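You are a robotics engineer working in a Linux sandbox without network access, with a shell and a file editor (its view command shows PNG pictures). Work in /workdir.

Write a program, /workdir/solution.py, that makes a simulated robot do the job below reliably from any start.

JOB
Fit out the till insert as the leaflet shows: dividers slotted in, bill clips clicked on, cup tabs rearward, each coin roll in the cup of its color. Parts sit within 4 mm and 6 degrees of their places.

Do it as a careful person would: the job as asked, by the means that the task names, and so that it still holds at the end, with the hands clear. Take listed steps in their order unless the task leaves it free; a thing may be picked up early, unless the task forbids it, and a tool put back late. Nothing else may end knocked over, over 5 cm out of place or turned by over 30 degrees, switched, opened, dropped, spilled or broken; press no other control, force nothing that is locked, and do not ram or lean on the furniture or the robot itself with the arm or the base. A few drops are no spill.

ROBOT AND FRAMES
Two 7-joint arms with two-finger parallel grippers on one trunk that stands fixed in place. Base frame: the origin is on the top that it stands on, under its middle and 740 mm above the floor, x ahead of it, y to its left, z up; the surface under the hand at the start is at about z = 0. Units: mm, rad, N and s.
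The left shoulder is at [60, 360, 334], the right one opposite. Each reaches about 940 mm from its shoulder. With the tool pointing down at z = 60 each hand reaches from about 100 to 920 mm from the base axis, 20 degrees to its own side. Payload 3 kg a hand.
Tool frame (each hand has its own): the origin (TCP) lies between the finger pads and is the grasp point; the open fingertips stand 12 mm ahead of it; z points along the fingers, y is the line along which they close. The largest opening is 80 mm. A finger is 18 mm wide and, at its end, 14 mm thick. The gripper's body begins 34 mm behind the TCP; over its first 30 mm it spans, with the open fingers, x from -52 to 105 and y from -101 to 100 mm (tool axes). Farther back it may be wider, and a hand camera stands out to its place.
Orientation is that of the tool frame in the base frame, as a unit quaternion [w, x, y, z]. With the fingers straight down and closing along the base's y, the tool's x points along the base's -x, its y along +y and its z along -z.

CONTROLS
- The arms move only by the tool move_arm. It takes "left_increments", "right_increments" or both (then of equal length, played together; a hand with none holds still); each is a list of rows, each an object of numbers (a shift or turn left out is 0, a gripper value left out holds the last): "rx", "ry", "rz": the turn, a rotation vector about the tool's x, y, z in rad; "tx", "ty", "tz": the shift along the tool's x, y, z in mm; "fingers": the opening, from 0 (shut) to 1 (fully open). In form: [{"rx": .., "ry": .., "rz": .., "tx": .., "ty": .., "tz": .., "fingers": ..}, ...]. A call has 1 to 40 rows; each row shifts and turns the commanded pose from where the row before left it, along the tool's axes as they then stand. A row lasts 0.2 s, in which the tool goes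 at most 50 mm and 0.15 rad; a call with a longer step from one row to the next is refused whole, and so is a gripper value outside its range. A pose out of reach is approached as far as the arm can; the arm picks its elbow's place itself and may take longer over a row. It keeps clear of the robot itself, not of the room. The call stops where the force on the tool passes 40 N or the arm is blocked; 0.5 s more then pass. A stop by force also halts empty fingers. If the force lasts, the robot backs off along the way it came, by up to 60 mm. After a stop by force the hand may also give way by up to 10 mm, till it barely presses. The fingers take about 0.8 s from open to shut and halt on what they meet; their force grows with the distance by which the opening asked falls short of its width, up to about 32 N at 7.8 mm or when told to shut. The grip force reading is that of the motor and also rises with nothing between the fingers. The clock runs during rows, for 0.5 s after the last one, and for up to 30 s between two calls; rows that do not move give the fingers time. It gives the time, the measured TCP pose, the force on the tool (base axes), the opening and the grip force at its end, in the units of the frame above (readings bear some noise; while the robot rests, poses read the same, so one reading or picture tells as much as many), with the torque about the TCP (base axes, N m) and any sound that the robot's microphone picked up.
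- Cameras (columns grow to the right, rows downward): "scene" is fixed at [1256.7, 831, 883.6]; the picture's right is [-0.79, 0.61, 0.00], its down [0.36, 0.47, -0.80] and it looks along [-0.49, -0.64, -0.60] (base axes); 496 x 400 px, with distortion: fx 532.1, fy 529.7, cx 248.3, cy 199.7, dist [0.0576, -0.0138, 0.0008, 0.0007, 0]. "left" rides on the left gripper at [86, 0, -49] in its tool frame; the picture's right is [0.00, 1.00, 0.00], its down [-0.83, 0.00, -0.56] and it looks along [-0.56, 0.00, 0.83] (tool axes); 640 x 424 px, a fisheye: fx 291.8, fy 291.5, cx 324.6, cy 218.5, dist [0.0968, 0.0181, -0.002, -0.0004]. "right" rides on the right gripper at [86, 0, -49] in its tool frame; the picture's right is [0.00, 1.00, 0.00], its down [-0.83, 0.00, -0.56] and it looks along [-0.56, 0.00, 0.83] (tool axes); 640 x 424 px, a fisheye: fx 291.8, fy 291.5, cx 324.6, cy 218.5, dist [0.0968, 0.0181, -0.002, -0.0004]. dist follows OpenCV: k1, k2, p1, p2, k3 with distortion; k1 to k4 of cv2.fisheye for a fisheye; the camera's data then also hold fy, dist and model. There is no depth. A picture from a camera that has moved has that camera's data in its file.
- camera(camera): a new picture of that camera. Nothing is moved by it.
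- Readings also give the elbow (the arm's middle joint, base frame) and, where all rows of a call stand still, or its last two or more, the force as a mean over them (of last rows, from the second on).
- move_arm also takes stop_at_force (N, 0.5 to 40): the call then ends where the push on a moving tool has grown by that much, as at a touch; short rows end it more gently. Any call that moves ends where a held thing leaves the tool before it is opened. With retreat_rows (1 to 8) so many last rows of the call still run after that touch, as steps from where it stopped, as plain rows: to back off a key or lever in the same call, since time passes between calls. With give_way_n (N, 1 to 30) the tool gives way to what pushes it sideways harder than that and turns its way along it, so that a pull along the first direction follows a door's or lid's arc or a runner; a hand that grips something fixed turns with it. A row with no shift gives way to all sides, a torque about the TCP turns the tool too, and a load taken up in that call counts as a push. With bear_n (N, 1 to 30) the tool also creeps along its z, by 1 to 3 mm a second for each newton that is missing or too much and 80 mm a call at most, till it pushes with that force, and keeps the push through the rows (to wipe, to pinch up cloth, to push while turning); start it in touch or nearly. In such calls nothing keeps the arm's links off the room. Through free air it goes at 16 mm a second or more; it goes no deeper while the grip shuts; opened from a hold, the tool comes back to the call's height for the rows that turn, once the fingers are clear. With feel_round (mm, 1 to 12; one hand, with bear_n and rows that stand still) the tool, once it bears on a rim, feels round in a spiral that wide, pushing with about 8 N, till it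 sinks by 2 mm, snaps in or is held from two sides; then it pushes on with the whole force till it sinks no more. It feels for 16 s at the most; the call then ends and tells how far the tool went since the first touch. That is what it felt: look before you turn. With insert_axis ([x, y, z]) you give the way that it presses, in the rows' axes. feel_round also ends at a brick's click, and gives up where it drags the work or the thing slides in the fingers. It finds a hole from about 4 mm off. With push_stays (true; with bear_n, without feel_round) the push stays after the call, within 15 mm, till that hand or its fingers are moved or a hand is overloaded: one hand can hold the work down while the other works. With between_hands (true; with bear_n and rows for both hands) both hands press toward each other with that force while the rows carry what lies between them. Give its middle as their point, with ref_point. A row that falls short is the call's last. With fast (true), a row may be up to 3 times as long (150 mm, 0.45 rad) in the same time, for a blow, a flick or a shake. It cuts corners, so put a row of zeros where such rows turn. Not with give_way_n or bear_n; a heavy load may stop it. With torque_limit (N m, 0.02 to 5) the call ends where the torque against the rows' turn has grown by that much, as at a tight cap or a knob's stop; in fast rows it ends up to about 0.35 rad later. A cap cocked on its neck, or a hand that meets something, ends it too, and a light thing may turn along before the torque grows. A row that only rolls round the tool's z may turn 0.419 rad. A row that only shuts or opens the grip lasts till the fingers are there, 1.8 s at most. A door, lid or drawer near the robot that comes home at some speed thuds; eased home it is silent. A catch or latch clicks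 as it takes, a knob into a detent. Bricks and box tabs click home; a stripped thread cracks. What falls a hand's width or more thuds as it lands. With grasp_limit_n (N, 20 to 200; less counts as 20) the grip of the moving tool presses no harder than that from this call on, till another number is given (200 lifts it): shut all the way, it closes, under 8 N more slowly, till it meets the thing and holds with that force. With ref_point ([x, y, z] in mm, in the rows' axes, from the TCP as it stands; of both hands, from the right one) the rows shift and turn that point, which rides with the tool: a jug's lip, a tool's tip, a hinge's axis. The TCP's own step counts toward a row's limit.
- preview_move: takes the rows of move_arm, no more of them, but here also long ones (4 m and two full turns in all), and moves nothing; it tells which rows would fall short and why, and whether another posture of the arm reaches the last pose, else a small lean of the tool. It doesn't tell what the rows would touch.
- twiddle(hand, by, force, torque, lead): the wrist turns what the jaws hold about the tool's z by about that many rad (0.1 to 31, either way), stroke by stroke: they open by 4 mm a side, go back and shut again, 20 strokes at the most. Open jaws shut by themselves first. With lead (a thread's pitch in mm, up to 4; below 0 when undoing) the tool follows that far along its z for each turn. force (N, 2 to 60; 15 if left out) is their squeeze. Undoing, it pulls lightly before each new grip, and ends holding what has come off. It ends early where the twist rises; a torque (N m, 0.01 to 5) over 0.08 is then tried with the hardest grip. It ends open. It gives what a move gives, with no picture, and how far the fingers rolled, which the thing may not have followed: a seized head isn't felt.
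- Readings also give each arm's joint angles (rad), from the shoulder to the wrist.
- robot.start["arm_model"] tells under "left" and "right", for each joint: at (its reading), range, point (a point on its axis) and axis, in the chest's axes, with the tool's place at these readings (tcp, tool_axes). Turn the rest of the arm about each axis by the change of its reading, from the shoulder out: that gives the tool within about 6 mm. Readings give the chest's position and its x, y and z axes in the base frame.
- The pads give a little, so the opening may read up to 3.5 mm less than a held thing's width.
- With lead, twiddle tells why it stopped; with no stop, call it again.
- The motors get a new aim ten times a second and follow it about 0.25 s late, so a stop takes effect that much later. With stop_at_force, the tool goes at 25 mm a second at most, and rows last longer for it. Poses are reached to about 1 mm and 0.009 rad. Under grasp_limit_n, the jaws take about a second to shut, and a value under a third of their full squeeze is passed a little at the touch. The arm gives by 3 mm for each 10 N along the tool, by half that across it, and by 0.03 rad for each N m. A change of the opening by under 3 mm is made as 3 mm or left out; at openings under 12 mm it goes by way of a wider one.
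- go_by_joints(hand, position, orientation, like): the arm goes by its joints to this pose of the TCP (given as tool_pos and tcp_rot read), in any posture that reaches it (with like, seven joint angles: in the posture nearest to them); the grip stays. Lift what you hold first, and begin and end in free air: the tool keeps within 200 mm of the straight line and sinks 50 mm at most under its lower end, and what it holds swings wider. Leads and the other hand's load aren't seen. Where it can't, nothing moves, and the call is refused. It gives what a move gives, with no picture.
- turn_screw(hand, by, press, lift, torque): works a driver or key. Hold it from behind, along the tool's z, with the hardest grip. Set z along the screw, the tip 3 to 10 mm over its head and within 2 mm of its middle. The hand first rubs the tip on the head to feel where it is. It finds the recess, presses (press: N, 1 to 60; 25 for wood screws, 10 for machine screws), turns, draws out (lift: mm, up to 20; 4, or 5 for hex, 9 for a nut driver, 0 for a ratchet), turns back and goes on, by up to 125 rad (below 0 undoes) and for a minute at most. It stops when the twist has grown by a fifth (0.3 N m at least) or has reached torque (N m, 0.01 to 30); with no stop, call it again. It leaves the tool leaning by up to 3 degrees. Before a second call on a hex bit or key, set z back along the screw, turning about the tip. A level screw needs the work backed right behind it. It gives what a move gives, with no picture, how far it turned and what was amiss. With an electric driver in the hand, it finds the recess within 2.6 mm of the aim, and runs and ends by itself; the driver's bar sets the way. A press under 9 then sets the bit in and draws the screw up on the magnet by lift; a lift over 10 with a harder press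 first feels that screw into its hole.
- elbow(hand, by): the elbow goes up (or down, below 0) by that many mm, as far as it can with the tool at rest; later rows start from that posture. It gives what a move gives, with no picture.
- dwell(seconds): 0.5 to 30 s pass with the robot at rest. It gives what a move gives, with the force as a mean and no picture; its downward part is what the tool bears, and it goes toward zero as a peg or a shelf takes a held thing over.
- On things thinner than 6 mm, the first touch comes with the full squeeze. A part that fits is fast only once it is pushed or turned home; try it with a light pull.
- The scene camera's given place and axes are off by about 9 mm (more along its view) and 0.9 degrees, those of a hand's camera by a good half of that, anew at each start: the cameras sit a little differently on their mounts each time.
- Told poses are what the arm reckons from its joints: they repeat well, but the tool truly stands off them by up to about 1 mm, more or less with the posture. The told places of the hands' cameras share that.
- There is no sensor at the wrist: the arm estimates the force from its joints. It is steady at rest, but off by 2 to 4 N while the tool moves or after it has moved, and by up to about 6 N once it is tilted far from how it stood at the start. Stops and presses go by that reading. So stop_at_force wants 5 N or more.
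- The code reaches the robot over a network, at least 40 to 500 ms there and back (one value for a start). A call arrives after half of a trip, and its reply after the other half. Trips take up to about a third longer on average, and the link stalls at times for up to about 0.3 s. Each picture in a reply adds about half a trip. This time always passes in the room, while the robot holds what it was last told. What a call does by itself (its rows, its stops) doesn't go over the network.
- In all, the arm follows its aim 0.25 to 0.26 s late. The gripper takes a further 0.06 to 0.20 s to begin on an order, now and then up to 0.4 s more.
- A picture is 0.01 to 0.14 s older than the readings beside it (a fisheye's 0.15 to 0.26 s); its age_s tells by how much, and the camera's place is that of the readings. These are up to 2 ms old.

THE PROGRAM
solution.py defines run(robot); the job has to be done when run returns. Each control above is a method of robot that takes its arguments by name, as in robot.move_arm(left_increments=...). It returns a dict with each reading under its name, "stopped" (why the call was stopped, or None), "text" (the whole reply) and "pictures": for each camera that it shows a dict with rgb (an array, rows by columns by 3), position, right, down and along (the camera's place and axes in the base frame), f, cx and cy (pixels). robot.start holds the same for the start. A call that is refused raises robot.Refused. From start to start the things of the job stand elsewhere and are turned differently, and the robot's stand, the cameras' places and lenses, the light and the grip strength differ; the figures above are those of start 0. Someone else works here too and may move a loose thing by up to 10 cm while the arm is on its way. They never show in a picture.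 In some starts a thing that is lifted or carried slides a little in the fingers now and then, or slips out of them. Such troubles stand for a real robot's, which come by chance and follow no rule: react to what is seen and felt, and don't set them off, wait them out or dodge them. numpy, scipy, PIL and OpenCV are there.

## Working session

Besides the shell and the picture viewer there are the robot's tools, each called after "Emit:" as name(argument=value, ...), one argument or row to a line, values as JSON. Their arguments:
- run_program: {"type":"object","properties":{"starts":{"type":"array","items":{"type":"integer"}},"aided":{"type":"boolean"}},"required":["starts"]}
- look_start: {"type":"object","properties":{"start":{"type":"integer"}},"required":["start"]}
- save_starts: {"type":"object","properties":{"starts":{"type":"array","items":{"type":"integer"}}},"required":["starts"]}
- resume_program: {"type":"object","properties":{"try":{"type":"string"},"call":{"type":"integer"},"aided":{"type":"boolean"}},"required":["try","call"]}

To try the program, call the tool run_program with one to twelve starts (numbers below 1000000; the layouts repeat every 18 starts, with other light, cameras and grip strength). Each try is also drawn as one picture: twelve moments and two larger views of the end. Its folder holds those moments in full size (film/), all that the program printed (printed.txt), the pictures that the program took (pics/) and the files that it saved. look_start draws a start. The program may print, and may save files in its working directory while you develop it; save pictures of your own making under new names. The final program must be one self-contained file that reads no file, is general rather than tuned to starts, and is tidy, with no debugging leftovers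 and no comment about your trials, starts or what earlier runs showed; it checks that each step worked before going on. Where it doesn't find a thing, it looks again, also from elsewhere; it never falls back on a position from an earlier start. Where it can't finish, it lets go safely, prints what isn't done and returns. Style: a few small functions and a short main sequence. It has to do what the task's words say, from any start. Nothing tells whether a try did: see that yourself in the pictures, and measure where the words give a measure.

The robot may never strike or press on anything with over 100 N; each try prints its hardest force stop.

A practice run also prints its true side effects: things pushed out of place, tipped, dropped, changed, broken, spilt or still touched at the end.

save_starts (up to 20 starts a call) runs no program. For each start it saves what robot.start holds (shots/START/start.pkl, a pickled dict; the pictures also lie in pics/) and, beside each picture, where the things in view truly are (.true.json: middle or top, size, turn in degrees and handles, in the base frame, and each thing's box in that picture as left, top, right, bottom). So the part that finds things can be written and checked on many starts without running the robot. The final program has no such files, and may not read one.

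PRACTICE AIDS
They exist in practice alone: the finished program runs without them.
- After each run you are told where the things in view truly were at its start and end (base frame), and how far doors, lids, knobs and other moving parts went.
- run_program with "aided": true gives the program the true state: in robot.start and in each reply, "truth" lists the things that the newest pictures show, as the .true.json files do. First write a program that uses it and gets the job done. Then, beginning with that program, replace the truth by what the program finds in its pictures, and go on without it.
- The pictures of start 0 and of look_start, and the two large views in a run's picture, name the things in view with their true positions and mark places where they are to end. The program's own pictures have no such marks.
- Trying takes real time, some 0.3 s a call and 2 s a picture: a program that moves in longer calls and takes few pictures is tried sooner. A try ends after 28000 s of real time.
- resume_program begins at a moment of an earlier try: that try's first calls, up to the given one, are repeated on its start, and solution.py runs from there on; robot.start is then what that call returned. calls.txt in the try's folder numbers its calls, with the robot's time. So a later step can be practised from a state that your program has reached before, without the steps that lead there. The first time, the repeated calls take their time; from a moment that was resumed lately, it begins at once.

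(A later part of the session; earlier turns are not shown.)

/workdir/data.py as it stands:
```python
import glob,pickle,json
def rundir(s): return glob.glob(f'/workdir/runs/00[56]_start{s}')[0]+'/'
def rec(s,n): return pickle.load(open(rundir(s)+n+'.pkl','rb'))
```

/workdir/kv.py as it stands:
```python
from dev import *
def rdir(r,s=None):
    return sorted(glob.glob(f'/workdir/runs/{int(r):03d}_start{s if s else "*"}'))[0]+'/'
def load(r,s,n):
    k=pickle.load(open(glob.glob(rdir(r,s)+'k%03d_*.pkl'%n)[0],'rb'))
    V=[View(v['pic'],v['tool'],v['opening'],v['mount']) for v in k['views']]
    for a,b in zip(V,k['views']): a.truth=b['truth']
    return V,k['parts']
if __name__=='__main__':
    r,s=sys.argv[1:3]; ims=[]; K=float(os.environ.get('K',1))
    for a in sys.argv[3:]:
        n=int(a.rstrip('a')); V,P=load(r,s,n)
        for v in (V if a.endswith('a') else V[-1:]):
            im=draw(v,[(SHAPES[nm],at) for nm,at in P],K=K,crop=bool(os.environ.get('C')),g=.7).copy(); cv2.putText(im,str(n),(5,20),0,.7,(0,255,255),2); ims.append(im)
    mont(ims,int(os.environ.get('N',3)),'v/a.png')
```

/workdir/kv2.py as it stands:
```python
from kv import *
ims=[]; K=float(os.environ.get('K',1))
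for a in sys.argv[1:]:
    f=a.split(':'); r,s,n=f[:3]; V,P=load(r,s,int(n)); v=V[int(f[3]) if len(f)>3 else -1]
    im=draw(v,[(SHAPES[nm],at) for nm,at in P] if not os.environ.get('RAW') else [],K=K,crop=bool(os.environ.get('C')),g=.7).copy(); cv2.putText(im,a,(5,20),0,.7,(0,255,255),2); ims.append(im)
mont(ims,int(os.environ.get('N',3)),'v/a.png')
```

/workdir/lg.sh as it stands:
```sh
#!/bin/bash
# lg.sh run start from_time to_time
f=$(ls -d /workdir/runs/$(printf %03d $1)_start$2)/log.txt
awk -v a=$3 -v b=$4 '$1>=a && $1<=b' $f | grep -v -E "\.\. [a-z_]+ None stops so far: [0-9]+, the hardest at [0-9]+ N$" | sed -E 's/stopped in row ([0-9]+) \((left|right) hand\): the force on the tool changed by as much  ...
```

Emit:
run_program(
  starts=[49,51,52,53,54,55,56,57],
  aided=true,
)

```text
start 49: the program ran to its end; ended at 1796 s after 1101 calls; force stops 1, the hardest at 40 N; side effects: none; picture: runs/028_start49/film.png
truly, at the start (base frame, mm): till insert middle [524.0, -50.0, 22.0], turned 90.0 degrees; long divider middle [411.0, 228.0, 22.0], turned 91.0 degrees; short divider middle [571.0, 120.0, 22.0], turned -179.0 degrees; short divider middle [570.0, 160.0, 22.0], turned -179.0 degrees; nickel cup middle [610.0, -333.0, 31.0], turned -17.0 degrees; nickel roll middle [521.0, -216.0, 15.0], turned -88.0 degrees; dime cup middle [595.0, -425.0, 31.0], turned 89.0 degrees; dime roll middle [486.0, 330.0, 13.0], turned 91.0 degrees; quarter cup middle [465.0, -425.0, 31.0], turned 92.0 degrees; quarter roll middle [487.0, 270.0, 16.0], turned 91.0 degrees; dollar cup middle [465.0, -337.0, 31.0], turned 95.0 degrees; dollar roll middle [699.0, -249.0, 14.0], turned 178.0 degrees; bill clip middle [649.0, 207.0, 14.0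], turned -102.0 degrees; bill clip middle [603.0, 276.0, 27.0], turned 91.0 degrees; bill clip middle [601.0, 334.0, 27.0], turned 91.0 degrees; divider tray middle [528.0, 231.0, 17.0], turned 91.0 degrees
truly, at the end (base frame, mm): till insert middle [525.0, -50.0, 22.0], turned 90.0 degrees; long divider middle [567.0, -50.0, 22.0], turned 90.0 degrees; short divider middle [484.0, -12.0, 22.0], turned -180.0 degrees; short divider middle [484.0, -89.0, 22.0], turned 0.0 degrees; nickel cup middle [620.0, -137.0, 31.0], turned 91.0 degrees; nickel roll middle [620.0, -137.0, 19.0], turned -90.0 degrees; dime cup middle [621.0, -78.0, 31.0], turned 91.0 degrees; dime roll middle [619.0, -78.0, 17.0], turned -89.0 degrees; quarter cup middle [620.0, -20.0, 31.0], turned 91.0 degrees; quarter roll middle [618.0, -21.0, 20.0], turned 90.0 degrees; dollar cup middle [619.0, 36.0, 31.0], turned 90.0 degrees; dollar roll middle [615.0, 36.0, 22.0], turned -89.0 degrees; bill clip middle [438.0, 27.0, 29.0], turned 90.0 degrees; bill clip middle [439.0, -127.0, 29.0], turned 91.0 degrees; bill clip middle [439.0, -50.0, 29.0], turned 91.0 degrees; coin cup tray middle [530.0, -340.0, 6.0], turned 90.0 degrees
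Trying again: the green roll is not in the hand.
Trying again: the right hand did not get where it should.
Trying again: the grey roll is not where it was.
Trying again: the grey roll is not where it was.
Trying again: something is in the way of the grey roll.
Trying again: something is in the way of the grey roll.
Trying again: something is in the way of the grey roll.
Trying again: the left hand did not get where it should.
Trying again: the grey roll is not where it was.
Giving up: too many attempts have failed.
Not done: grey roll.
VERDICT divider x3 0.7mm 0deg; cup x4 1.4mm 1deg; roll x4 5.1mm 1deg; clip x3 1.1mm 1deg;

start 51: the program ran to its end; ended at 1031 s after 618 calls; force stops 0; side effects: none; picture: runs/028_start51/film.png
truly, at the start (base frame, mm): till insert middle [512.0, 48.0, 22.0], turned 90.0 degrees; long divider middle [440.0, 359.0, 22.0], turned 83.0 degrees; short divider middle [583.0, 229.0, 22.0], turned 173.0 degrees; short divider middle [588.0, 269.0, 22.0], turned 173.0 degrees; nickel cup middle [615.0, -220.0, 31.0], turned 44.0 degrees; nickel roll middle [469.0, -142.0, 15.0], turned 90.0 degrees; dime cup middle [594.0, -319.0, 31.0], turned 89.0 degrees; dime roll middle [544.0, 471.0, 13.0], turned -90.0 degrees; quarter cup middle [464.0, -319.0, 31.0], turned 92.0 degrees; quarter roll middle [523.0, 332.0, 16.0], turned 58.0 degrees; dollar cup middle [464.0, -231.0, 31.0], turned 95.0 degrees; dollar roll middle [599.0, -142.0, 18.0], turned 90.0 degrees; bill clip middle [630.0, 321.0, 27.0], turned 83.0 degrees; bill clip middle [637.0, 379.0, 27.0], turned 83.0 degrees; bill clip middle [644.0, 437.0, 27.0], turned 83.0 degrees; divider tray middle [557.0, 345.0, 17.0], turned 83.0 degrees
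truly, at the end (base frame, mm): till insert middle [513.0, 51.0, 22.0], turned 90.0 degrees; long divider middle [556.0, 51.0, 22.0], turned 90.0 degrees; short divider middle [474.0, 90.0, 22.0], turned 180.0 degrees; short divider middle [473.0, 13.0, 22.0], turned 180.0 degrees; nickel cup middle [607.0, -37.0, 31.0], turned 90.0 degrees; nickel roll middle [608.0, -37.0, 19.0], turned 90.0 degrees; dime cup middle [608.0, 21.0, 31.0], turned 89.0 degrees; dime roll middle [607.0, 22.0, 17.0], turned -90.0 degrees; quarter cup middle [608.0, 80.0, 31.0], turned 90.0 degrees; quarter roll middle [607.0, 79.0, 20.0], turned 89.0 degrees; dollar cup middle [609.0, 138.0, 31.0], turned 89.0 degrees; dollar roll middle [609.0, 137.0, 22.0], turned 90.0 degrees; bill clip middle [427.0, -25.0, 29.0], turned 90.0 degrees; bill clip middle [427.0, 52.0, 29.0], turned 89.0 degrees; bill clip middle [428.0, 130.0, 29.0], turned 90.0 degrees; divider tray middle [557.0, 344.0, 17.0], turned 83.0 degrees
Trying again: the orange roll is not where it was.
Done.
VERDICT divider x3 2.0mm 0deg; cup x4 1.4mm 1deg; roll x4 1.5mm 1deg; clip x3 1.9mm 1deg;

start 52: the program ran to its end; ended at 985 s after 600 calls; force stops 0; side effects: none; picture: runs/028_start52/film.png
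truly, at the start (base frame, mm): till insert middle [507.0, 50.0, 22.0], turned 87.0 degrees; long divider middle [419.0, 340.0, 22.0], turned 89.0 degrees; short divider middle [575.0, 226.0, 22.0], turned 179.0 degrees; short divider middle [575.0, 266.0, 22.0], turned 179.0 degrees; nickel cup middle [647.0, -224.0, 31.0], turned 88.0 degrees; nickel roll middle [489.0, -149.0, 15.0], turned 88.0 degrees; dime cup middle [596.0, -317.0, 31.0], turned 31.0 degrees; dime roll middle [497.0, 439.0, 13.0], turned 89.0 degrees; quarter cup middle [478.0, -326.0, 31.0], turned 90.0 degrees; quarter roll middle [500.0, 354.0, 16.0], turned 39.0 degrees; dollar cup middle [481.0, -238.0, 31.0], turned 93.0 degrees; dollar roll middle [619.0, -153.0, 18.0], turned 88.0 degrees; bill clip middle [611.0, 322.0, 27.0], turned 89.0 degrees; bill clip middle [612.0, 380.0, 27.0], turned 89.0 degrees; bill clip middle [647.0, 436.0, 16.0], turned 36.0 degrees; divider tray middle [536.0, 338.0, 17.0], turned 89.0 degrees
truly, at the end (base frame, mm): till insert middle [508.0, 50.0, 22.0], turned 86.0 degrees; long divider middle [550.0, 48.0, 22.0], turned 86.0 degrees; short divider middle [470.0, 92.0, 22.0], turned 176.0 degrees; short divider middle [465.0, 15.0, 22.0], turned 176.0 degrees; nickel cup middle [596.0, -42.0, 31.0], turned 86.0 degrees; nickel roll middle [596.0, -42.0, 19.0], turned 87.0 degrees; dime cup middle [601.0, 15.0, 31.0], turned 86.0 degrees; dime roll middle [599.0, 16.0, 17.0], turned 86.0 degrees; quarter cup middle [603.0, 73.0, 31.0], turned 86.0 degrees; quarter roll middle [603.0, 74.0, 20.0], turned 86.0 degrees; dollar cup middle [608.0, 132.0, 31.0], turned 86.0 degrees; dollar roll middle [606.0, 132.0, 22.0], turned -93.0 degrees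; bill clip middle [417.0, -21.0, 29.0], turned 87.0 degrees; bill clip middle [422.0, 56.0, 29.0], turned 87.0 degrees; bill clip middle [427.0, 133.0, 29.0], turned 86.0 degrees; divider tray middle [536.0, 338.0, 17.0], turned 89.0 degrees
Done.
VERDICT divider x3 1.0mm 0deg; cup x4 2.0mm 0deg; roll x4 3.4mm 1deg; clip x3 0.6mm 1deg;

start 53: the program ran to its end; ended at 1605 s after 814 calls; force stops 0; side effects: none; picture: runs/028_start53/film.png
truly, at the start (base frame, mm): till insert middle [508.0, 44.0, 22.0], turned 90.0 degrees; long divider middle [442.0, 348.0, 22.0], turned 89.0 degrees; short divider middle [598.0, 232.0, 22.0], turned 179.0 degrees; short divider middle [598.0, 272.0, 22.0], turned 179.0 degrees; nickel cup middle [595.0, -237.0, 31.0], turned 86.0 degrees; nickel roll middle [470.0, -148.0, 15.0], turned 90.0 degrees; dime cup middle [595.0, -325.0, 31.0], turned 89.0 degrees; dime roll middle [522.0, 446.0, 13.0], turned 89.0 degrees; quarter cup middle [465.0, -325.0, 31.0], turned 92.0 degrees; quarter roll middle [521.0, 386.0, 16.0], turned 89.0 degrees; dollar cup middle [468.0, -223.0, 31.0], turned 14.0 degrees; dollar roll middle [600.0, -148.0, 18.0], turned 90.0 degrees; bill clip middle [573.0, 336.0, 14.0], turned -99.0 degrees; bill clip middle [636.0, 387.0, 27.0], turned 89.0 degrees; bill clip middle [658.0, 427.0, 14.0], turned 25.0 degrees; divider tray middle [560.0, 345.0, 17.0], turned 89.0 degrees
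truly, at the end (base frame, mm): till insert middle [508.0, 44.0, 22.0], turned 90.0 degrees; long divider middle [550.0, 44.0, 22.0], turned 90.0 degrees; short divider middle [468.0, 5.0, 22.0], turned -180.0 degrees; short divider middle [468.0, 82.0, 22.0], turned -180.0 degrees; nickel cup middle [603.0, -43.0, 31.0], turned 90.0 degrees; nickel roll middle [602.0, -42.0, 19.0], turned 90.0 degrees; dime cup middle [603.0, 14.0, 31.0], turned 90.0 degrees; dime roll middle [603.0, 14.0, 18.0], turned 90.0 degrees; quarter cup middle [603.0, 73.0, 31.0], turned 90.0 degrees; quarter roll middle [603.0, 73.0, 20.0], turned 91.0 degrees; dollar cup middle [603.0, 131.0, 31.0], turned 90.0 degrees; dollar roll middle [603.0, 131.0, 22.0], turned 90.0 degrees; bill clip middle [422.0, 121.0, 29.0], turned 90.0 degrees; bill clip middle [422.0, -33.0, 29.0], turned 90.0 degrees; bill clip middle [422.0, 44.0, 29.0], turned 90.0 degrees; divider tray middle [551.0, 347.0, 17.0], turned 89.0 degrees
Trying again: the clip is not where it was.
Trying again: the clip has slipped in the hand.
Trying again: the left hand did not get where it should.
Trying again: the green roll is not in the hand.
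Done.
VERDICT divider x3 1.2mm 0deg; cup x4 1.0mm 0deg; roll x4 1.2mm 1deg; clip x3 0.3mm 0deg;

start 54: the program ran to its end; ended at 902 s after 584 calls; force stops 0; side effects: none; picture: runs/028_start54/film.png
truly, at the start (base frame, mm): till insert middle [524.0, -50.0, 22.0], turned 90.0 degrees; long divider middle [416.0, 249.0, 22.0], turned 85.0 degrees; short divider middle [563.0, 123.0, 22.0], turned 175.0 degrees; short divider middle [567.0, 163.0, 22.0], turned 175.0 degrees; nickel cup middle [600.0, -327.0, 31.0], turned 89.0 degrees; nickel roll middle [471.0, -244.0, 15.0], turned 93.0 degrees; dime cup middle [605.0, -415.0, 31.0], turned 92.0 degrees; dime roll middle [502.0, 342.0, 13.0], turned 85.0 degrees; quarter cup middle [475.0, -421.0, 31.0], turned 95.0 degrees; quarter roll middle [497.0, 282.0, 16.0], turned 85.0 degrees; dollar cup middle [471.0, -333.0, 31.0], turned 98.0 degrees; dollar roll middle [601.0, -238.0, 18.0], turned 93.0 degrees; bill clip middle [607.0, 217.0, 27.0], turned 85.0 degrees; bill clip middle [612.0, 275.0, 27.0], turned 85.0 degrees; bill clip middle [600.0, 381.0, 12.0], turned -70.0 degrees; coin cup tray middle [536.0, -333.0, 6.0], turned 93.0 degrees
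truly, at the end (base frame, mm): till insert middle [525.0, -50.0, 22.0], turned 90.0 degrees; long divider middle [567.0, -50.0, 22.0], turned 90.0 degrees; short divider middle [485.0, -12.0, 22.0], turned 180.0 degrees; short divider middle [484.0, -89.0, 22.0], turned 0.0 degrees; nickel cup middle [619.0, -136.0, 31.0], turned 90.0 degrees; nickel roll middle [620.0, -137.0, 19.0], turned 90.0 degrees; dime cup middle [619.0, -79.0, 31.0], turned 90.0 degrees; dime roll middle [619.0, -79.0, 17.0], turned 90.0 degrees; quarter cup middle [620.0, -21.0, 31.0], turned 90.0 degrees; quarter roll middle [620.0, -22.0, 20.0], turned 90.0 degrees; dollar cup middle [620.0, 37.0, 31.0], turned 89.0 degrees; dollar roll middle [620.0, 37.0, 22.0], turned 90.0 degrees; bill clip middle [439.0, -127.0, 29.0], turned 90.0 degrees; bill clip middle [439.0, -49.0, 29.0], turned 90.0 degrees; bill clip middle [439.0, 27.0, 29.0], turned 89.0 degrees; coin cup tray middle [536.0, -333.0, 6.0], turned 93.0 degrees
Done.
VERDICT divider x3 1.2mm 0deg; cup x4 1.4mm 1deg; roll x4 1.3mm 0deg; clip x3 1.0mm 1deg;

start 55: the program ran to its end; ended at 1136 s after 659 calls; force stops 0; side effects: none; picture: runs/028_start55/film.png
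truly, at the start (base frame, mm): till insert middle [538.0, 52.0, 22.0], turned 91.0 degrees; long divider middle [415.0, 340.0, 22.0], turned 91.0 degrees; short divider middle [574.0, 230.0, 22.0], turned -179.0 degrees; short divider middle [573.0, 270.0, 22.0], turned -179.0 degrees; nickel cup middle [582.0, -241.0, 31.0], turned 83.0 degrees; nickel roll middle [462.0, -145.0, 15.0], turned 87.0 degrees; dime cup middle [577.0, -329.0, 31.0], turned 86.0 degrees; dime roll middle [491.0, 441.0, 13.0], turned 91.0 degrees; quarter cup middle [447.0, -322.0, 31.0], turned 89.0 degrees; quarter roll middle [494.0, 365.0, 16.0], turned -10.0 degrees; dollar cup middle [461.0, -220.0, 31.0], turned -99.0 degrees; dollar roll middle [592.0, -153.0, 18.0], turned 87.0 degrees; bill clip middle [506.0, 305.0, 14.0], turned -150.0 degrees; bill clip middle [615.0, 357.0, 14.0], turned -89.0 degrees; bill clip middle [602.0, 483.0, 11.0], turned 161.0 degrees; divider tray middle [533.0, 342.0, 17.0], turned 91.0 degrees
truly, at the end (base frame, mm): till insert middle [538.0, 53.0, 22.0], turned 91.0 degrees; long divider middle [580.0, 54.0, 22.0], turned 91.0 degrees; short divider middle [497.0, 92.0, 22.0], turned -179.0 degrees; short divider middle [498.0, 13.0, 22.0], turned -179.0 degrees; nickel cup middle [633.0, -32.0, 31.0], turned 91.0 degrees; nickel roll middle [635.0, -32.0, 19.0], turned 91.0 degrees; dime cup middle [633.0, 26.0, 31.0], turned 91.0 degrees; dime roll middle [632.0, 26.0, 18.0], turned 92.0 degrees; quarter cup middle [632.0, 84.0, 31.0], turned 91.0 degrees; quarter roll middle [632.0, 84.0, 20.0], turned 92.0 degrees; dollar cup middle [632.0, 141.0, 31.0], turned 91.0 degrees; dollar roll middle [632.0, 142.0, 22.0], turned 91.0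 degrees; bill clip middle [453.0, -25.0, 29.0], turned 91.0 degrees; bill clip middle [452.0, 52.0, 29.0], turned 91.0 degrees; bill clip middle [451.0, 129.0, 29.0], turned 91.0 degrees; divider tray middle [533.0, 343.0, 17.0], turned 91.0 degrees
Done.
VERDICT divider x3 1.2mm 0deg; cup x4 1.5mm 0deg; roll x4 1.6mm 1deg; clip x3 0.9mm 0deg;

start 56: the program ran to its end; ended at 1015 s after 582 calls; force stops 0; side effects: none; picture: runs/028_start56/film.png
truly, at the start (base frame, mm): till insert middle [543.0, 69.0, 22.0], turned 90.0 degrees; long divider middle [447.0, 350.0, 22.0], turned 90.0 degrees; short divider middle [605.0, 239.0, 22.0], turned -180.0 degrees; short divider middle [605.0, 279.0, 22.0], turned -180.0 degrees; nickel cup middle [578.0, -213.0, 31.0], turned 104.0 degrees; nickel roll middle [470.0, -148.0, 15.0], turned 90.0 degrees; dime cup middle [582.0, -311.0, 31.0], turned 66.0 degrees; dime roll middle [524.0, 451.0, 13.0], turned 90.0 degrees; quarter cup middle [465.0, -325.0, 31.0], turned 92.0 degrees; quarter roll middle [521.0, 342.0, 16.0], turned 130.0 degrees; dollar cup middle [465.0, -237.0, 31.0], turned 95.0 degrees; dollar roll middle [600.0, -148.0, 18.0], turned 90.0 degrees; bill clip middle [640.0, 337.0, 27.0], turned 90.0 degrees; bill clip middle [640.0, 395.0, 27.0], turned 90.0 degrees; bill clip middle [639.0, 453.0, 27.0], turned 90.0 degrees; divider tray middle [564.0, 351.0, 17.0], turned 90.0 degrees
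truly, at the end (base frame, mm): till insert middle [543.0, 70.0, 22.0], turned 90.0 degrees; long divider middle [586.0, 70.0, 22.0], turned 90.0 degrees; short divider middle [503.0, 31.0, 22.0], turned 180.0 degrees; short divider middle [504.0, 108.0, 22.0], turned -180.0 degrees; nickel cup middle [639.0, -16.0, 31.0], turned 90.0 degrees; nickel roll middle [639.0, -15.0, 19.0], turned -89.0 degrees; dime cup middle [639.0, 41.0, 31.0], turned 90.0 degrees; dime roll middle [639.0, 41.0, 17.0], turned 90.0 degrees; quarter cup middle [639.0, 99.0, 31.0], turned 90.0 degrees; quarter roll middle [479.0, 313.0, 17.0], turned 130.0 degrees; dollar cup middle [640.0, 157.0, 31.0], turned 90.0 degrees; dollar roll middle [600.0, -148.0, 18.0], turned 90.0 degrees; bill clip middle [457.0, -7.0, 29.0], turned 90.0 degrees; bill clip middle [457.0, 71.0, 29.0], turned 91.0 degrees; bill clip middle [458.0, 148.0, 29.0], turned 91.0 degrees; divider tray middle [564.0, 351.0, 17.0], turned 90.0 degrees
Trying again: the orange roll is not where it was.
Trying again: the right hand did not get where it should.
Trying again: the right hand did not get where it should.
Trying again: the right hand did not get where it should.
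Trying again: the right hand did not get where it should.
Trying again: the right hand did not get where it should.
Trying again: the right hand did not get where it should.
Trying again: the right hand did not get where it should.
Giving up: too many attempts have failed.
Not done: orange roll, grey roll.
VERDICT divider x3 2.1mm 0deg; cup x4 2.0mm 0deg; roll x4 307.4mm 40deg; clip x3 1.2mm 1deg;

start 57: the program ran to its end; ended at 1294 s after 693 calls; force stops 0; side effects: none; picture: runs/028_start57/film.png
truly, at the start (base frame, mm): till insert middle [512.0, -56.0, 22.0], turned 86.0 degrees; long divider middle [364.0, 241.0, 22.0], turned 92.0 degrees; short divider middle [525.0, 135.0, 22.0], turned -178.0 degrees; short divider middle [524.0, 175.0, 22.0], turned -178.0 degrees; nickel cup middle [545.0, -337.0, 31.0], turned 86.0 degrees; nickel roll middle [420.0, -248.0, 15.0], turned 90.0 degrees; dime cup middle [530.0, -430.0, 31.0], turned 85.0 degrees; dime roll middle [438.0, 344.0, 13.0], turned 92.0 degrees; quarter cup middle [415.0, -425.0, 31.0], turned 92.0 degrees; quarter roll middle [419.0, 220.0, 16.0], turned 175.0 degrees; dollar cup middle [415.0, -337.0, 31.0], turned 95.0 degrees; dollar roll middle [550.0, -248.0, 18.0], turned 90.0 degrees; bill clip middle [557.0, 233.0, 27.0], turned 92.0 degrees; bill clip middle [578.0, 295.0, 14.0], turned 24.0 degrees; bill clip middle [625.0, 352.0, 19.0], turned -178.0 degrees; coin cup tray middle [480.0, -340.0, 6.0], turned 90.0 degrees
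truly, at the end (base frame, mm): till insert middle [512.0, -53.0, 22.0], turned 86.0 degrees; long divider middle [555.0, -56.0, 22.0], turned 87.0 degrees; short divider middle [474.0, -12.0, 22.0], turned 177.0 degrees; short divider middle [470.0, -90.0, 22.0], turned 177.0 degrees; nickel cup middle [601.0, -146.0, 31.0], turned 86.0 degrees; nickel roll middle [601.0, -146.0, 19.0], turned 87.0 degrees; dime cup middle [605.0, -88.0, 31.0], turned 87.0 degrees; dime roll middle [605.0, -89.0, 18.0], turned 87.0 degrees; quarter cup middle [608.0, -30.0, 31.0], turned 87.0 degrees; quarter roll middle [609.0, -30.0, 21.0], turned -93.0 degrees; dollar cup middle [612.0, 28.0, 31.0], turned 87.0 degrees; dollar roll middle [611.0, 28.0, 22.0], turned 87.0 degrees; bill clip middle [422.0, -126.0, 29.0], turned 86.0 degrees; bill clip middle [431.0, 29.0, 29.0], turned 86.0 degrees; bill clip middle [426.0, -48.0, 29.0], turned 87.0 degrees; coin cup tray middle [480.0, -340.0, 6.0], turned 90.0 degrees
Trying again: the clip is not in the hand.
Done.
VERDICT divider x3 2.0mm 1deg; cup x4 1.2mm 1deg; roll x4 2.1mm 1deg; clip x3 2.2mm 1deg;
```

```bash
cd /workdir && t=$(grep -m1 TROUBLE runs/028_start56/log.txt | awk '{print $1}'); W=260 ./lg.sh 28 56 $((t-10)) $((t+110)) | grep -v "truth \(long\|short\|bill\|.* cup\)" | head -30; tail -n 12 runs/028_start56/calls.txt; echo; W=200 ./lg.sh 28 49 1040 1800 | grep -v "truth \(long\|short\|bill\|.* cup\)\|survey -\?290 [tc]" | cut -c1-200 | head -70
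```

```text
 864 c502 refit orange roll 0.75 [0.0 0.8 0.1 0.2 -0.2 0.5] #84
 871 c507 truth quarter roll [479.0, 313.0, 17.0] 130.00 1
 871 c507 refit orange roll 0.10 [0.0 -0.0 0.1 0.0 -0.0 0.1] #85
 871 c507 TROUBLE the orange roll is not where it was
 883 c514 find insert 0.37 <542.4 71.3 -0.7 | 0.5 0.2 0.5>
 883 c514 refused it found no way there; nothing moved
 889 c515 refused it found no way there; nothing moved
 892 c516 .. move_arm None right hand out of reach, approached as far as the arm can: row 5 (row 5: the arm is stretched; short by 11.0 mm and 0.087 rad)
 892 c516 TROUBLE the right hand did not get where it should
 894 c518 .. move_arm None right hand out of reach, approached as far as the arm can: row 1 (row 1: the arm is stretched; short by 12.0 mm and 0.0 rad)
 902 c522 find insert 0.42 <542.3 74.0 -3.0 | 0.4 -0.5 -0.9>
 902 c522 refused it found no way there; nothing moved
 909 c523 refused it found no way there; nothing moved
 911 c524 .. move_arm None right hand out of reach, approached as far as the arm can: row 5 (row 5: the arm is stretched; short by 12.0 mm and 0.087 rad)
 911 c524 TROUBLE the right hand did not get where it should
 913 c526 .. move_arm None right hand out of reach, approached as far as the arm can: row 1 (row 1: the arm is stretched; short by 10.0 mm and 0.0 rad)
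 922 c530 find insert 0.44 <542.3 73.7 -3.1 | 0.5 -0.6 -0.7>
 922 c530 refused it found no way there; nothing moved
 928 c531 refused it found no way there; nothing moved
 930 c532 .. move_arm None right hand out of reach, approached as far as the arm can: row 5 (row 5: the arm is stretched; short by 12.0 mm and 0.087 rad)
 930 c532 TROUBLE the right hand did not get where it should
 932 c534 .. move_arm None right hand out of reach, approached as far as the arm can: row 1 (row 1: the arm is stretched; short by 10.0 mm and 0.0 rad)
 941 c538 find insert 0.39 <542.4 71.2 -0.9 | 0.7 0.4 0.5>
 941 c538 refused it found no way there; nothing moved
 948 c539 refused it found no way there; nothing moved
 950 c540 .. move_arm None right hand out of reach, approached as far as the arm can: row 5 (row 5: the arm is stretched; short by 12.0 mm and 0.087 rad)
 950 c540 TROUBLE the right hand did not get where it should
 952 c542 .. move_arm None right hand out of reach, approached as far as the arm can: row 1 (row 1: the arm is stretched; short by 11.0 mm and 0.0 rad)
 960 c546 find insert 0.40 <542.4 71.2 -0.8 | 0.5 0.4 0.5>
557 989.2 s move_arm
558 990.4 s move_arm
559 994.8 s go_by_joints
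560 997.9 s go_by_joints
561 999.1 s dwell
562 999.4 s camera
563 1005.8 s go_by_joints
564 1007.9 s move_arm
565 1008.9 s move_arm
566 1009.8 s move_arm
567 1014.1 s go_by_joints
568 1014.4 s camera


1040 c642 .. move_arm stopped in row 1 (right hand): the force on the tool passed its limit at 40 N (the readings are from after the stop); the commanded pose is now the measured one stops so far: 1, 
1042 c645 closed grey roll 27.00 [0.2 1.3 -2.7 -0.5 0.2 0.0]
1052 c649 .. move_arm stopped in row 17 (right hand): the held thing left the tool; the commanded pose is now the measured one stops so far: 1, the hardest at 40 N / stopped in row 17 (right hand): th
1052 c649 TROUBLE the right hand did not get where it should
1063 c656 truth dollar roll [615.0, 36.0, 22.0] -89.00 158
1063 c656 find insert 0.52 <523.8 -50.5 -0.7 | 0.2 0.6 0.1>
1078 c665 survey -290 grey roll #101
1099 c675 survey 290 grey roll (0.41 <613.9 38.9 17.3 | 2.1 -2.3 -0.0>) #102
1122 c685 survey 0 grey roll (0.30 <616.2 29.7 18.6 | -4.8 -1.2 0.0>) #103
1132 c694 survey -520 grey roll #104
1144 c704 survey 520 grey roll #105
1144 c704 grasp 13 grey roll -1.59 <613.9 38.9 17.3 | 2.1 -2.3 -0.0> <0.0 0.0 8.0 | 180.0 0.0 180.0> (35.00 27.00 0)
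1154 c709 refit grey roll 0.28 [3.2 -3.0 1.8 0.0 -0.1 -0.5] #106
1154 c709 TROUBLE the grey roll is not where it was
1164 c715 find insert 0.54 <524.0 -50.4 -0.4 | 0.3 0.4 -0.1>
1178 c724 survey -290 grey roll #107
1202 c735 survey 290 grey roll (0.42 <614.1 35.3 20.3 | 1.9 -3.2 0.0>) #108
1225 c745 survey 0 grey roll #109
1238 c754 survey -520 grey roll #110
1251 c764 survey 520 grey roll (0.41 <256.1 206.0 20.4 | -77.4 -0.4 0.0>) #111
1251 c764 grasp 13 grey roll -1.63 <614.1 35.3 20.3 | 1.9 -3.2 0.0> <10.0 0.0 8.0 | 180.0 0.0 180.0> (35.00 27.00 0)
1259 c769 refit grey roll 0.31 [0.6 0.9 0.8 0.0 -0.1 -0.7] #112
1259 c769 TROUBLE the grey roll is not where it was
1268 c775 find insert 0.54 <523.9 -50.4 -0.4 | 0.2 0.5 -0.3>
1282 c784 survey -290 grey roll #113
1303 c795 survey 290 grey roll (0.43 <613.9 34.2 18.0 | -178.8 2.1 0.0>) #114
1324 c805 survey 0 grey roll (0.42 <617.3 33.8 17.5 | -2.6 -2.8 -0.0>) #115
1336 c814 survey -520 grey roll #116
1349 c824 survey 520 grey roll #117
1349 c824 grasp 13 grey roll -1.27 <613.9 34.2 18.0 | -178.8 2.1 0.0> <0.0 0.0 8.0 | 180.0 0.0 180.0> (35.00 27.00 0)
1358 c829 refit grey roll 0.60 [-0.2 1.9 3.8 -0.0 1.3 -0.6] #118
1364 c834 refit grey roll 0.53 [0.3 0.1 1.2 -0.0 0.5 -0.2] #119
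1369 c838 .. move_arm TOUCH r5 stops so far: 1, the hardest at 40 N / TOUCH r5
1369 c838 touched early [0.8 0.4 -17.1 -0.2 0.1 -0.1]
1369 c838 TROUBLE something is in the way of the grey roll
1379 c845 find insert 0.53 <523.9 -50.4 -0.6 | 0.4 0.2 -0.5>
1391 c854 survey -290 grey roll #120
1414 c865 survey 290 grey roll (0.49 <613.4 35.4 22.3 | -178.9 2.3 0.0>) #121
1435 c875 survey 0 grey roll #122
1447 c884 survey -520 grey roll #123
1460 c894 survey 520 grey roll #124
1460 c894 grasp 13 grey roll -1.78 <613.4 35.4 22.3 | -178.9 2.3 0.0> <10.0 0.0 8.0 | 180.0 0.0 180.0> (43.00 27.00 0)
1469 c899 refit grey roll 0.61 [1.0 0.7 1.9 -0.0 0.8 -0.5] #125
1475 c904 refit grey roll 0.57 [0.2 0.0 -0.3 -0.0 0.5 -0.1] #126
1480 c908 .. move_arm TOUCH r5 stops so far: 1, the hardest at 40 N / TOUCH r5
1480 c908 touched early [-0.2 0.2 -16.2 0.2 0.1 0.2]
1480 c908 TROUBLE something is in the way of the grey roll
1490 c915 find insert 0.52 <523.9 -50.4 -0.6 | 0.5 0.1 -0.4>
1504 c924 survey -290 grey roll #127
1524 c935 survey 290 grey roll (0.40 <614.0 38.3 16.7 | 1.8 -1.7 0.0>) #128
1546 c945 survey 0 grey roll (0.32 <616.3 30.5 18.9 | -3.5 -2.0 0.0>) #129
1557 c954 survey -520 grey roll #130
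1568 c964 survey 520 grey roll #131
1568 c964 grasp 13 grey roll -1.89 <614.0 38.3 16.7 | 1.8 -1.7 0.0> <10.0 0.0 8.0 | -0.0 0.0 180.0> (43.00 27.00 0)
1577 c969 refit grey roll 0.63 [-0.8 -2.4 4.2 -0.0 1.0 -1.2] #132
1583 c974 refit grey roll 0.53 [0.4 0.1 1.5 -0.0 0.7 -0.3] #133
1588 c978 .. move_arm TOUCH r5 stops so far: 1, the hardest at 40 N / TOUCH r5
1588 c978 touched early [0.2 0.0 -17.6 0.2 0.0 0.4]
1588 c978 TROUBLE something is in the way of the grey roll
1599 c985 find insert 0.52 <524.1 -50.7 -1.0 | 0.3 0.5 -0.1>
1612 c994 survey -290 grey roll #134
1636 c1005 survey 290 grey roll (0.42 <614.3 35.0 19.8 | -178.6 3.0 0.0>) #135
1657 c1015 survey 0 grey roll #136
1669 c1024 survey -520 grey roll #137
1682 c1034 survey 520 grey roll (0.46 <256.5 206.0 20.2 | -77.3 -0.7 0.0>) #138
1682 c1034 grasp 13 grey roll 4.09 <256.5 206.0 20.2 | -77.3 -0.7 0.0> <0.0 0.0 8.0 | 180.0 0.0 180.0> (43.00 27.00 0)
1691 c1037 .. move_arm TOUCH r5 stops so far: 1, the hardest at 40 N / TOUCH r5
1691 c1037 TROUBLE the left hand did not get where it should
1694 c1039 .. move_arm None left hand out of reach, approached as far as the arm can: row 4 (row 4: joint 5, 6 at its end (1 is at the shoulder); short by 5.0 mm and 0.0 rad) / stops so far: 1, the ha
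```

```bash
cd /workdir && grep -n "TROUBLE" runs/028_start53/log.txt | cut -c1-100;  W=200 ./lg.sh 28 53 340 1010 | grep -v "truth \(long\|short\|.* cup\|.* roll\)\|survey -\?290 [tgob]\| insert 0\|pressed\|survey -290" | cut -c1-210 | head -64; C=2 python3 kv2.py 28:49:138:0 28:49:138:2
```

```text
156: 457 c234 TROUBLE the clip is not where it was
183: 586 c283 TROUBLE the clip has slipped in the hand
361:1247 c627 TROUBLE the left hand did not get where it should
398:1393 c704 TROUBLE the green roll is not in the hand

 341 c171 stage (1 18 0) True [-0.8 -0.4 19.0 -0.0 -0.1 0.3]
 343 c172 stage (0.50 -4 0) True [-0.7 -0.3 -1.3 -0.0 0.3 0.2]
 361 c183 home? short divider 0.62 [-0.1 -0.0 -0.8 -0.0 -0.3 -0.1] #29
 361 c183 grasp 3 clip 2.49 <590.1 388.4 41.1 | -2.3 -0.8 1.7> <0.0 0.0 8.0 | -0.0 0.0 180.0> (28 20 0)
 368 c187 refit clip 0.68 [-0.2 0.9 2.6 0.0 -0.6 -0.0] #30
 375 c192 refit clip 0.74 [0.4 -0.8 0.7 0.0 0.1 0.4] #31
 383 c197 closed clip 19.40 [-0.2 -0.1 0.4 0.1 0.2 -0.3]
 397 c203 truth bill clip [420.0, -32.0, 48.0] 90.00 5
 397 c203 in hand clip 0.74 [-0.2 -1.0 1.7 0.0 -6.1 0.3] w 19.40 #32
 408 c208 truth bill clip [423.0, -34.0, 54.0] 90.00 1
 408 c208 in hand clip 0.73 [-0.1 -0.2 -0.1 -0.0 0.2 0.0] w 19.40 #34
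 414 c212 .. move_arm TOUCH r3 TOUCH r3
 414 c212 touch [0.4 -0.3 6.1 -0.2 0.1 0.0]
 420 c213 .. move_arm stopped in row 3 (left hand): it sank and bears again, or is held from two sides; the commanded pose is now the measured one the left tool went since the first touch: [-1.9, 0.2,
 420 c213 felt [-1.5 -0.1 0.6 0.1 0.4 -0.3]
 433 c221 truth bill clip [421.0, -34.0, 29.0] 90.00 0
 438 c224 home? clip 0.72 [0.6 0.4 1.8 -1.1 -0.2 0.7] #37
 438 c224 grasp 4 clip -0.35 <566.8 385.6 15.1 | -100.7 0.1 92.1> <102.4 7.0 -33.8 | -0.0 -0.0 90.0> (20 9 3)
 449 c229 refit clip 0.57 [0.5 5.5 2.2 -1.7 0.7 0.2] #38
 457 c234 refit clip 0.31 [-0.0 0.4 0.2 -0.2 0.1 -0.1] #39
 457 c234 TROUBLE the clip is not where it was
 532 c261 survey 290 clip (0.64 <566.3 386.6 15.3 | -99.8 3.1 93.6>) (0.52 <619.8 395.0 14.0 | 24.0 0.9 91.5>)
 532 c261 grasp 4 clip 0.55 <619.8 395.0 14.0 | 24.0 0.9 91.5> <71.0 7.0 -22.7 | 0.0 20.1 90.0> (16 3 3)
 557 c266 refit clip 0.67 [-0.2 0.4 0.7 -0.1 0.3 -0.5] #42
 565 c271 refit clip 0.65 [0.3 0.2 0.4 0.3 0.3 0.0] #43
 573 c276 closed clip 1.90 [-0.2 -0.1 -0.8 0.4 -0.2 -0.3]
 586 c283 truth bill clip [564.0, 43.0, 182.0] 119.00 52
 586 c283 in hand clip 0.22 [1.2 -0.0 0.4 -0.0 5.2 0.1] w 1.90 #44
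 586 c283 TROUBLE the clip has slipped in the hand
 605 c288 .. move_arm TOUCH r34 TOUCH r34
 605 c288 put down 36.50
 615 c292 laid down [-3.2 1.4 -4.6 0.0 -0.1 0.2]
 630 c300 truth bill clip [564.0, 336.0, 14.0] -99.00 90
 630 c300 truth bill clip [653.0, 425.0, 14.0] 25.00 90
 630 c300 truth divider tray [551.0, 345.0, 17.0] 89.00 0
 689 c320 survey 290 clip (0.64 <558.0 385.7 15.4 | -100.1 1.0 92.1>) (0.58 <616.1 391.9 14.7 | 24.1 0.9 92.1>)
 689 c320 grasp 4 clip 0.58 <616.1 391.9 14.7 | 24.1 0.9 92.1> <71.0 7.0 -22.7 | 0.0 20.1 90.0> (16 3 3)
 724 c325 refit clip 0.68 [0.3 0.7 0.5 -0.1 0.5 -0.4] #47
 732 c330 refit clip 0.69 [-0.1 0.2 -0.0 0.1 0.2 -0.2] #48
 739 c335 closed clip 1.90 [0.1 -0.6 0.1 -0.1 0.3 0.2]
 753 c342 truth bill clip [562.0, 54.0, 193.0] 91.00 44
 753 c342 in hand clip 0.76 [-1.0 0.4 -0.8 0.1 0.1 -0.2] w 1.90 #49
 756 c345 refit clip 0.76 [-0.9 0.8 -0.5 0.2 0.5 0.5] #50
 764 c350 refit clip 0.72 [-0.3 0.4 -0.5 -0.0 -0.2 -0.1] #51
 771 c355 closed clip 19.40 [0.0 0.2 -0.5 -0.1 -0.1 0.1]
 791 c363 truth bill clip [421.0, 42.0, 50.0] 90.00 2
 791 c363 in hand clip 0.73 [-0.7 0.8 -0.0 -0.0 -2.2 0.0] w 19.40 #52
 797 c367 .. move_arm TOUCH r3 TOUCH r3
 797 c367 touch [-0.6 0.5 6.5 0.2 -0.1 0.0]
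 800 c368 .. move_arm stopped in row 3 (right hand): it sank and bears again, or is held from two sides; the commanded pose is now the measured one the right tool went since the first touch: [-0.8, -0
 800 c368 felt [-1.3 -0.4 0.3 0.5 0.1 0.0]
 812 c376 truth bill clip [421.0, 43.0, 29.0] 90.00 0
 818 c379 home? clip 0.76 [0.3 -0.2 1.2 0.4 -0.1 -0.1] #55
 818 c379 grasp 5 clip -3.40 <558.0 385.7 15.4 | -100.1 1.0 92.1> <102.4 7.0 -33.8 | -0.0 -0.0 90.0> (20 9 3)
 831 c385 refit clip 0.51 [-0.2 -0.5 0.3 0.2 0.1 -0.2] #56
 838 c390 refit clip 0.45 [0.0 -0.4 -0.3 0.1 0.0 0.1] #57
 846 c395 closed clip 8.70 [0.2 -0.2 -0.7 0.1 -0.0 -0.5]
 867 c403 in hand clip 0.80 [0.1 0.2 0.1 0.1 0.2 -0.1] w 8.70 #58
 870 c406 refit clip 0.81 [0.1 -0.3 0.2 0.2 0.4 -0.1] #59
 878 c411 refit clip 0.71 [-0.5 0.7 -0.8 0.1 -0.1 0.2] #60
 886 c416 closed clip 19.40 [-0.1 0.2 -0.5 -0.1 0.1 -0.3]
 905 c424 truth bill clip [421.0, 119.0, 52.0] 90.00 1
 905 c424 in hand clip 0.76 [-1.2 0.5 0.1 -0.0 -0.3 0.1] w 19.40 #61
```

View /workdir/v/a.png

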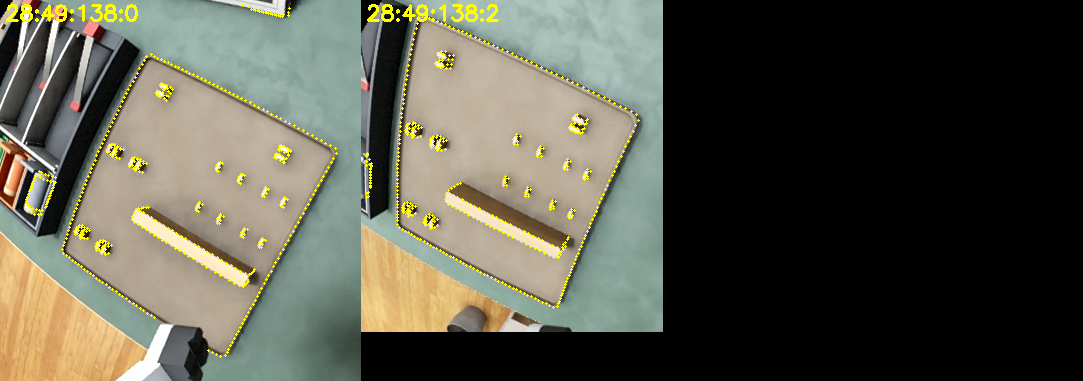

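```bash
cd /workdir && W=330 ./lg.sh 28 53 1225 1290 | grep -v "truth \(long\|short\|bill\)" | head; W=200 ./lg.sh 28 57 0 2000 | grep -B4 -A1 TROUBLE; ls runs/028_start49/film | head -20; python3 - <<'EOF'
import cv2,glob
f=sorted(glob.glob('/workdir/runs/028_start49/film/*'))
a=cv2.imread('/workdir/runs/028_start49/film.png'); print(a.shape)
cv2.imwrite('/workdir/v/a.png',a[a.shape[0]//2:])
EOF
```

```text
1228 c615 refit green roll 0.71 [-0.0 -0.3 -0.8 0.0 0.4 0.6] #95
1236 c620 refit green roll 0.75 [0.2 -0.2 0.4 0.0 0.4 0.3] #96
1243 c625 closed green roll 17.90 [-0.1 0.4 -0.2 0.5 -0.0 0.2]
1247 c627 .. move_arm stopped in row 5 (left hand): the held thing left the tool; the commanded pose is now the measured one stopped in row 5 (left hand): the held thing left the tool; the commanded pose is now the measured one
1247 c627 TROUBLE the left hand did not get where it should
1256 c633 truth dime roll [523.0, 447.0, 14.0] -91.00 173
1256 c633 truth divider tray [551.0, 347.0, 17.0] 89.00 0
1256 c633 find insert 0.50 <506.0 41.3 -1.0 | -0.0 0.7 0.2>
1272 c642 survey -290 tray (0.35 <531.6 -240.9 -8.8 | 0.1 0.0 0.3>)
 402 c205 grasp 3 clip 4.35 <511.0 231.9 42.8 | 1.2 0.5 1.1> <0.0 0.0 8.0 | -0.0 0.0 180.0> (34 20 0)
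 410 c209 refit clip 0.86 [0.6 -0.4 0.7 0.2 -0.7 -0.2] #35
 417 c214 refit clip 0.81 [-0.3 0.0 -0.5 0.1 0.2 0.0] #36
 425 c219 closed clip 19.30 [0.2 0.9 0.4 0.1 0.2 -0.2]
 427 c220 TROUBLE the clip is not in the hand
 428 c221 .. move_arm stopped in row 1 (left hand): the held thing left the tool; the commanded pose is now the measured one stopped in row 1 (left hand): the held thing left the tool; the commanded p
00_0s.png
01_37s.png
02_142s.png
03_202s.png
04_282s.png
05_464s.png
06_654s.png
07_998s.png
08_1170s.png
09_1369s.png
10_1684s.png
11_1796s.png
(1000, 1280, 3)
```

View /workdir/v/a.png

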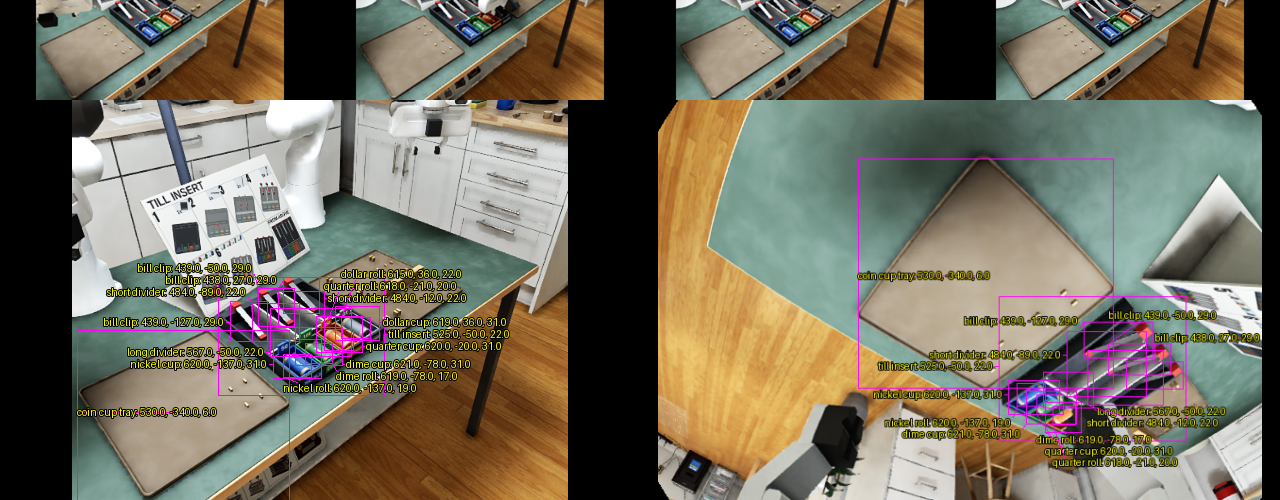

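```bash
cd /workdir && grep -h "truth till leaflet" runs/02[3-8]*/log.txt | awk '{print $6,$7,$8,$9}' | sort | uniq -c | sort -k2 | awk '{printf "%s %s %s %s; ",$2,$3,$4,$5}'; python3 - <<'EOF'
import pickle,glob
from data import rec
print([t for t in rec(31,'L0')['truth']+rec(31,'LC1')['truth']+rec(31,'RC2')['truth'] if 'leaf' in t['name'] or 'cup tray' in t['name']][:2])
EOF
C=3 python3 kv2.py 28:53:38 28:53:39:1 25:37:31:1
```

```text
[167.0, 21.0, 133.0] 89.00; [178.0, -6.0, 133.0] 86.00; [195.0, 50.0, 133.0] 89.00; [201.0, 53.0, 133.0] 84.00; [203.0, 44.0, 133.0] 82.00; [203.0, 49.0, 133.0] 103.00; [210.0, -1.0, 133.0] 102.00; [210.0, -2.0, 133.0] 101.00; [211.0, 77.0, 133.0] 84.00; [213.0, -16.0, 133.0] 91.00; [217.0, 41.0, 133.0] 93.00; [218.0, 62.0, 133.0] 96.00; [219.0, 69.0, 133.0] 77.00; [221.0, 19.0, 133.0] 92.00; [221.0, 19.0, 133.0] 94.00; [230.0, 33.0, 133.0] 84.00; [230.0, 34.0, 133.0] 84.00; [231.0, 104.0, 133.0] 92.00; [241.0, -42.0, 133.0] 84.00; [241.0, -43.0, 133.0] 84.00; [{'name': 'coin cup tray', 'centre': [530.0, -340.0, 6.0], 'size': [280.0, 300.0, 11.0], 'yaw': 90.0, 'tilt': 0, 'foot_top_z': [0.0, 11.0]}, {'name': 'coin cup tray', 'centre': [530.0, -340.0, 6.0], 'size': [280.0, 300.0, 11.0], 'yaw': 90.0, 'tilt': 0, 'foot_top_z': [0.0, 11.0]}]
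```

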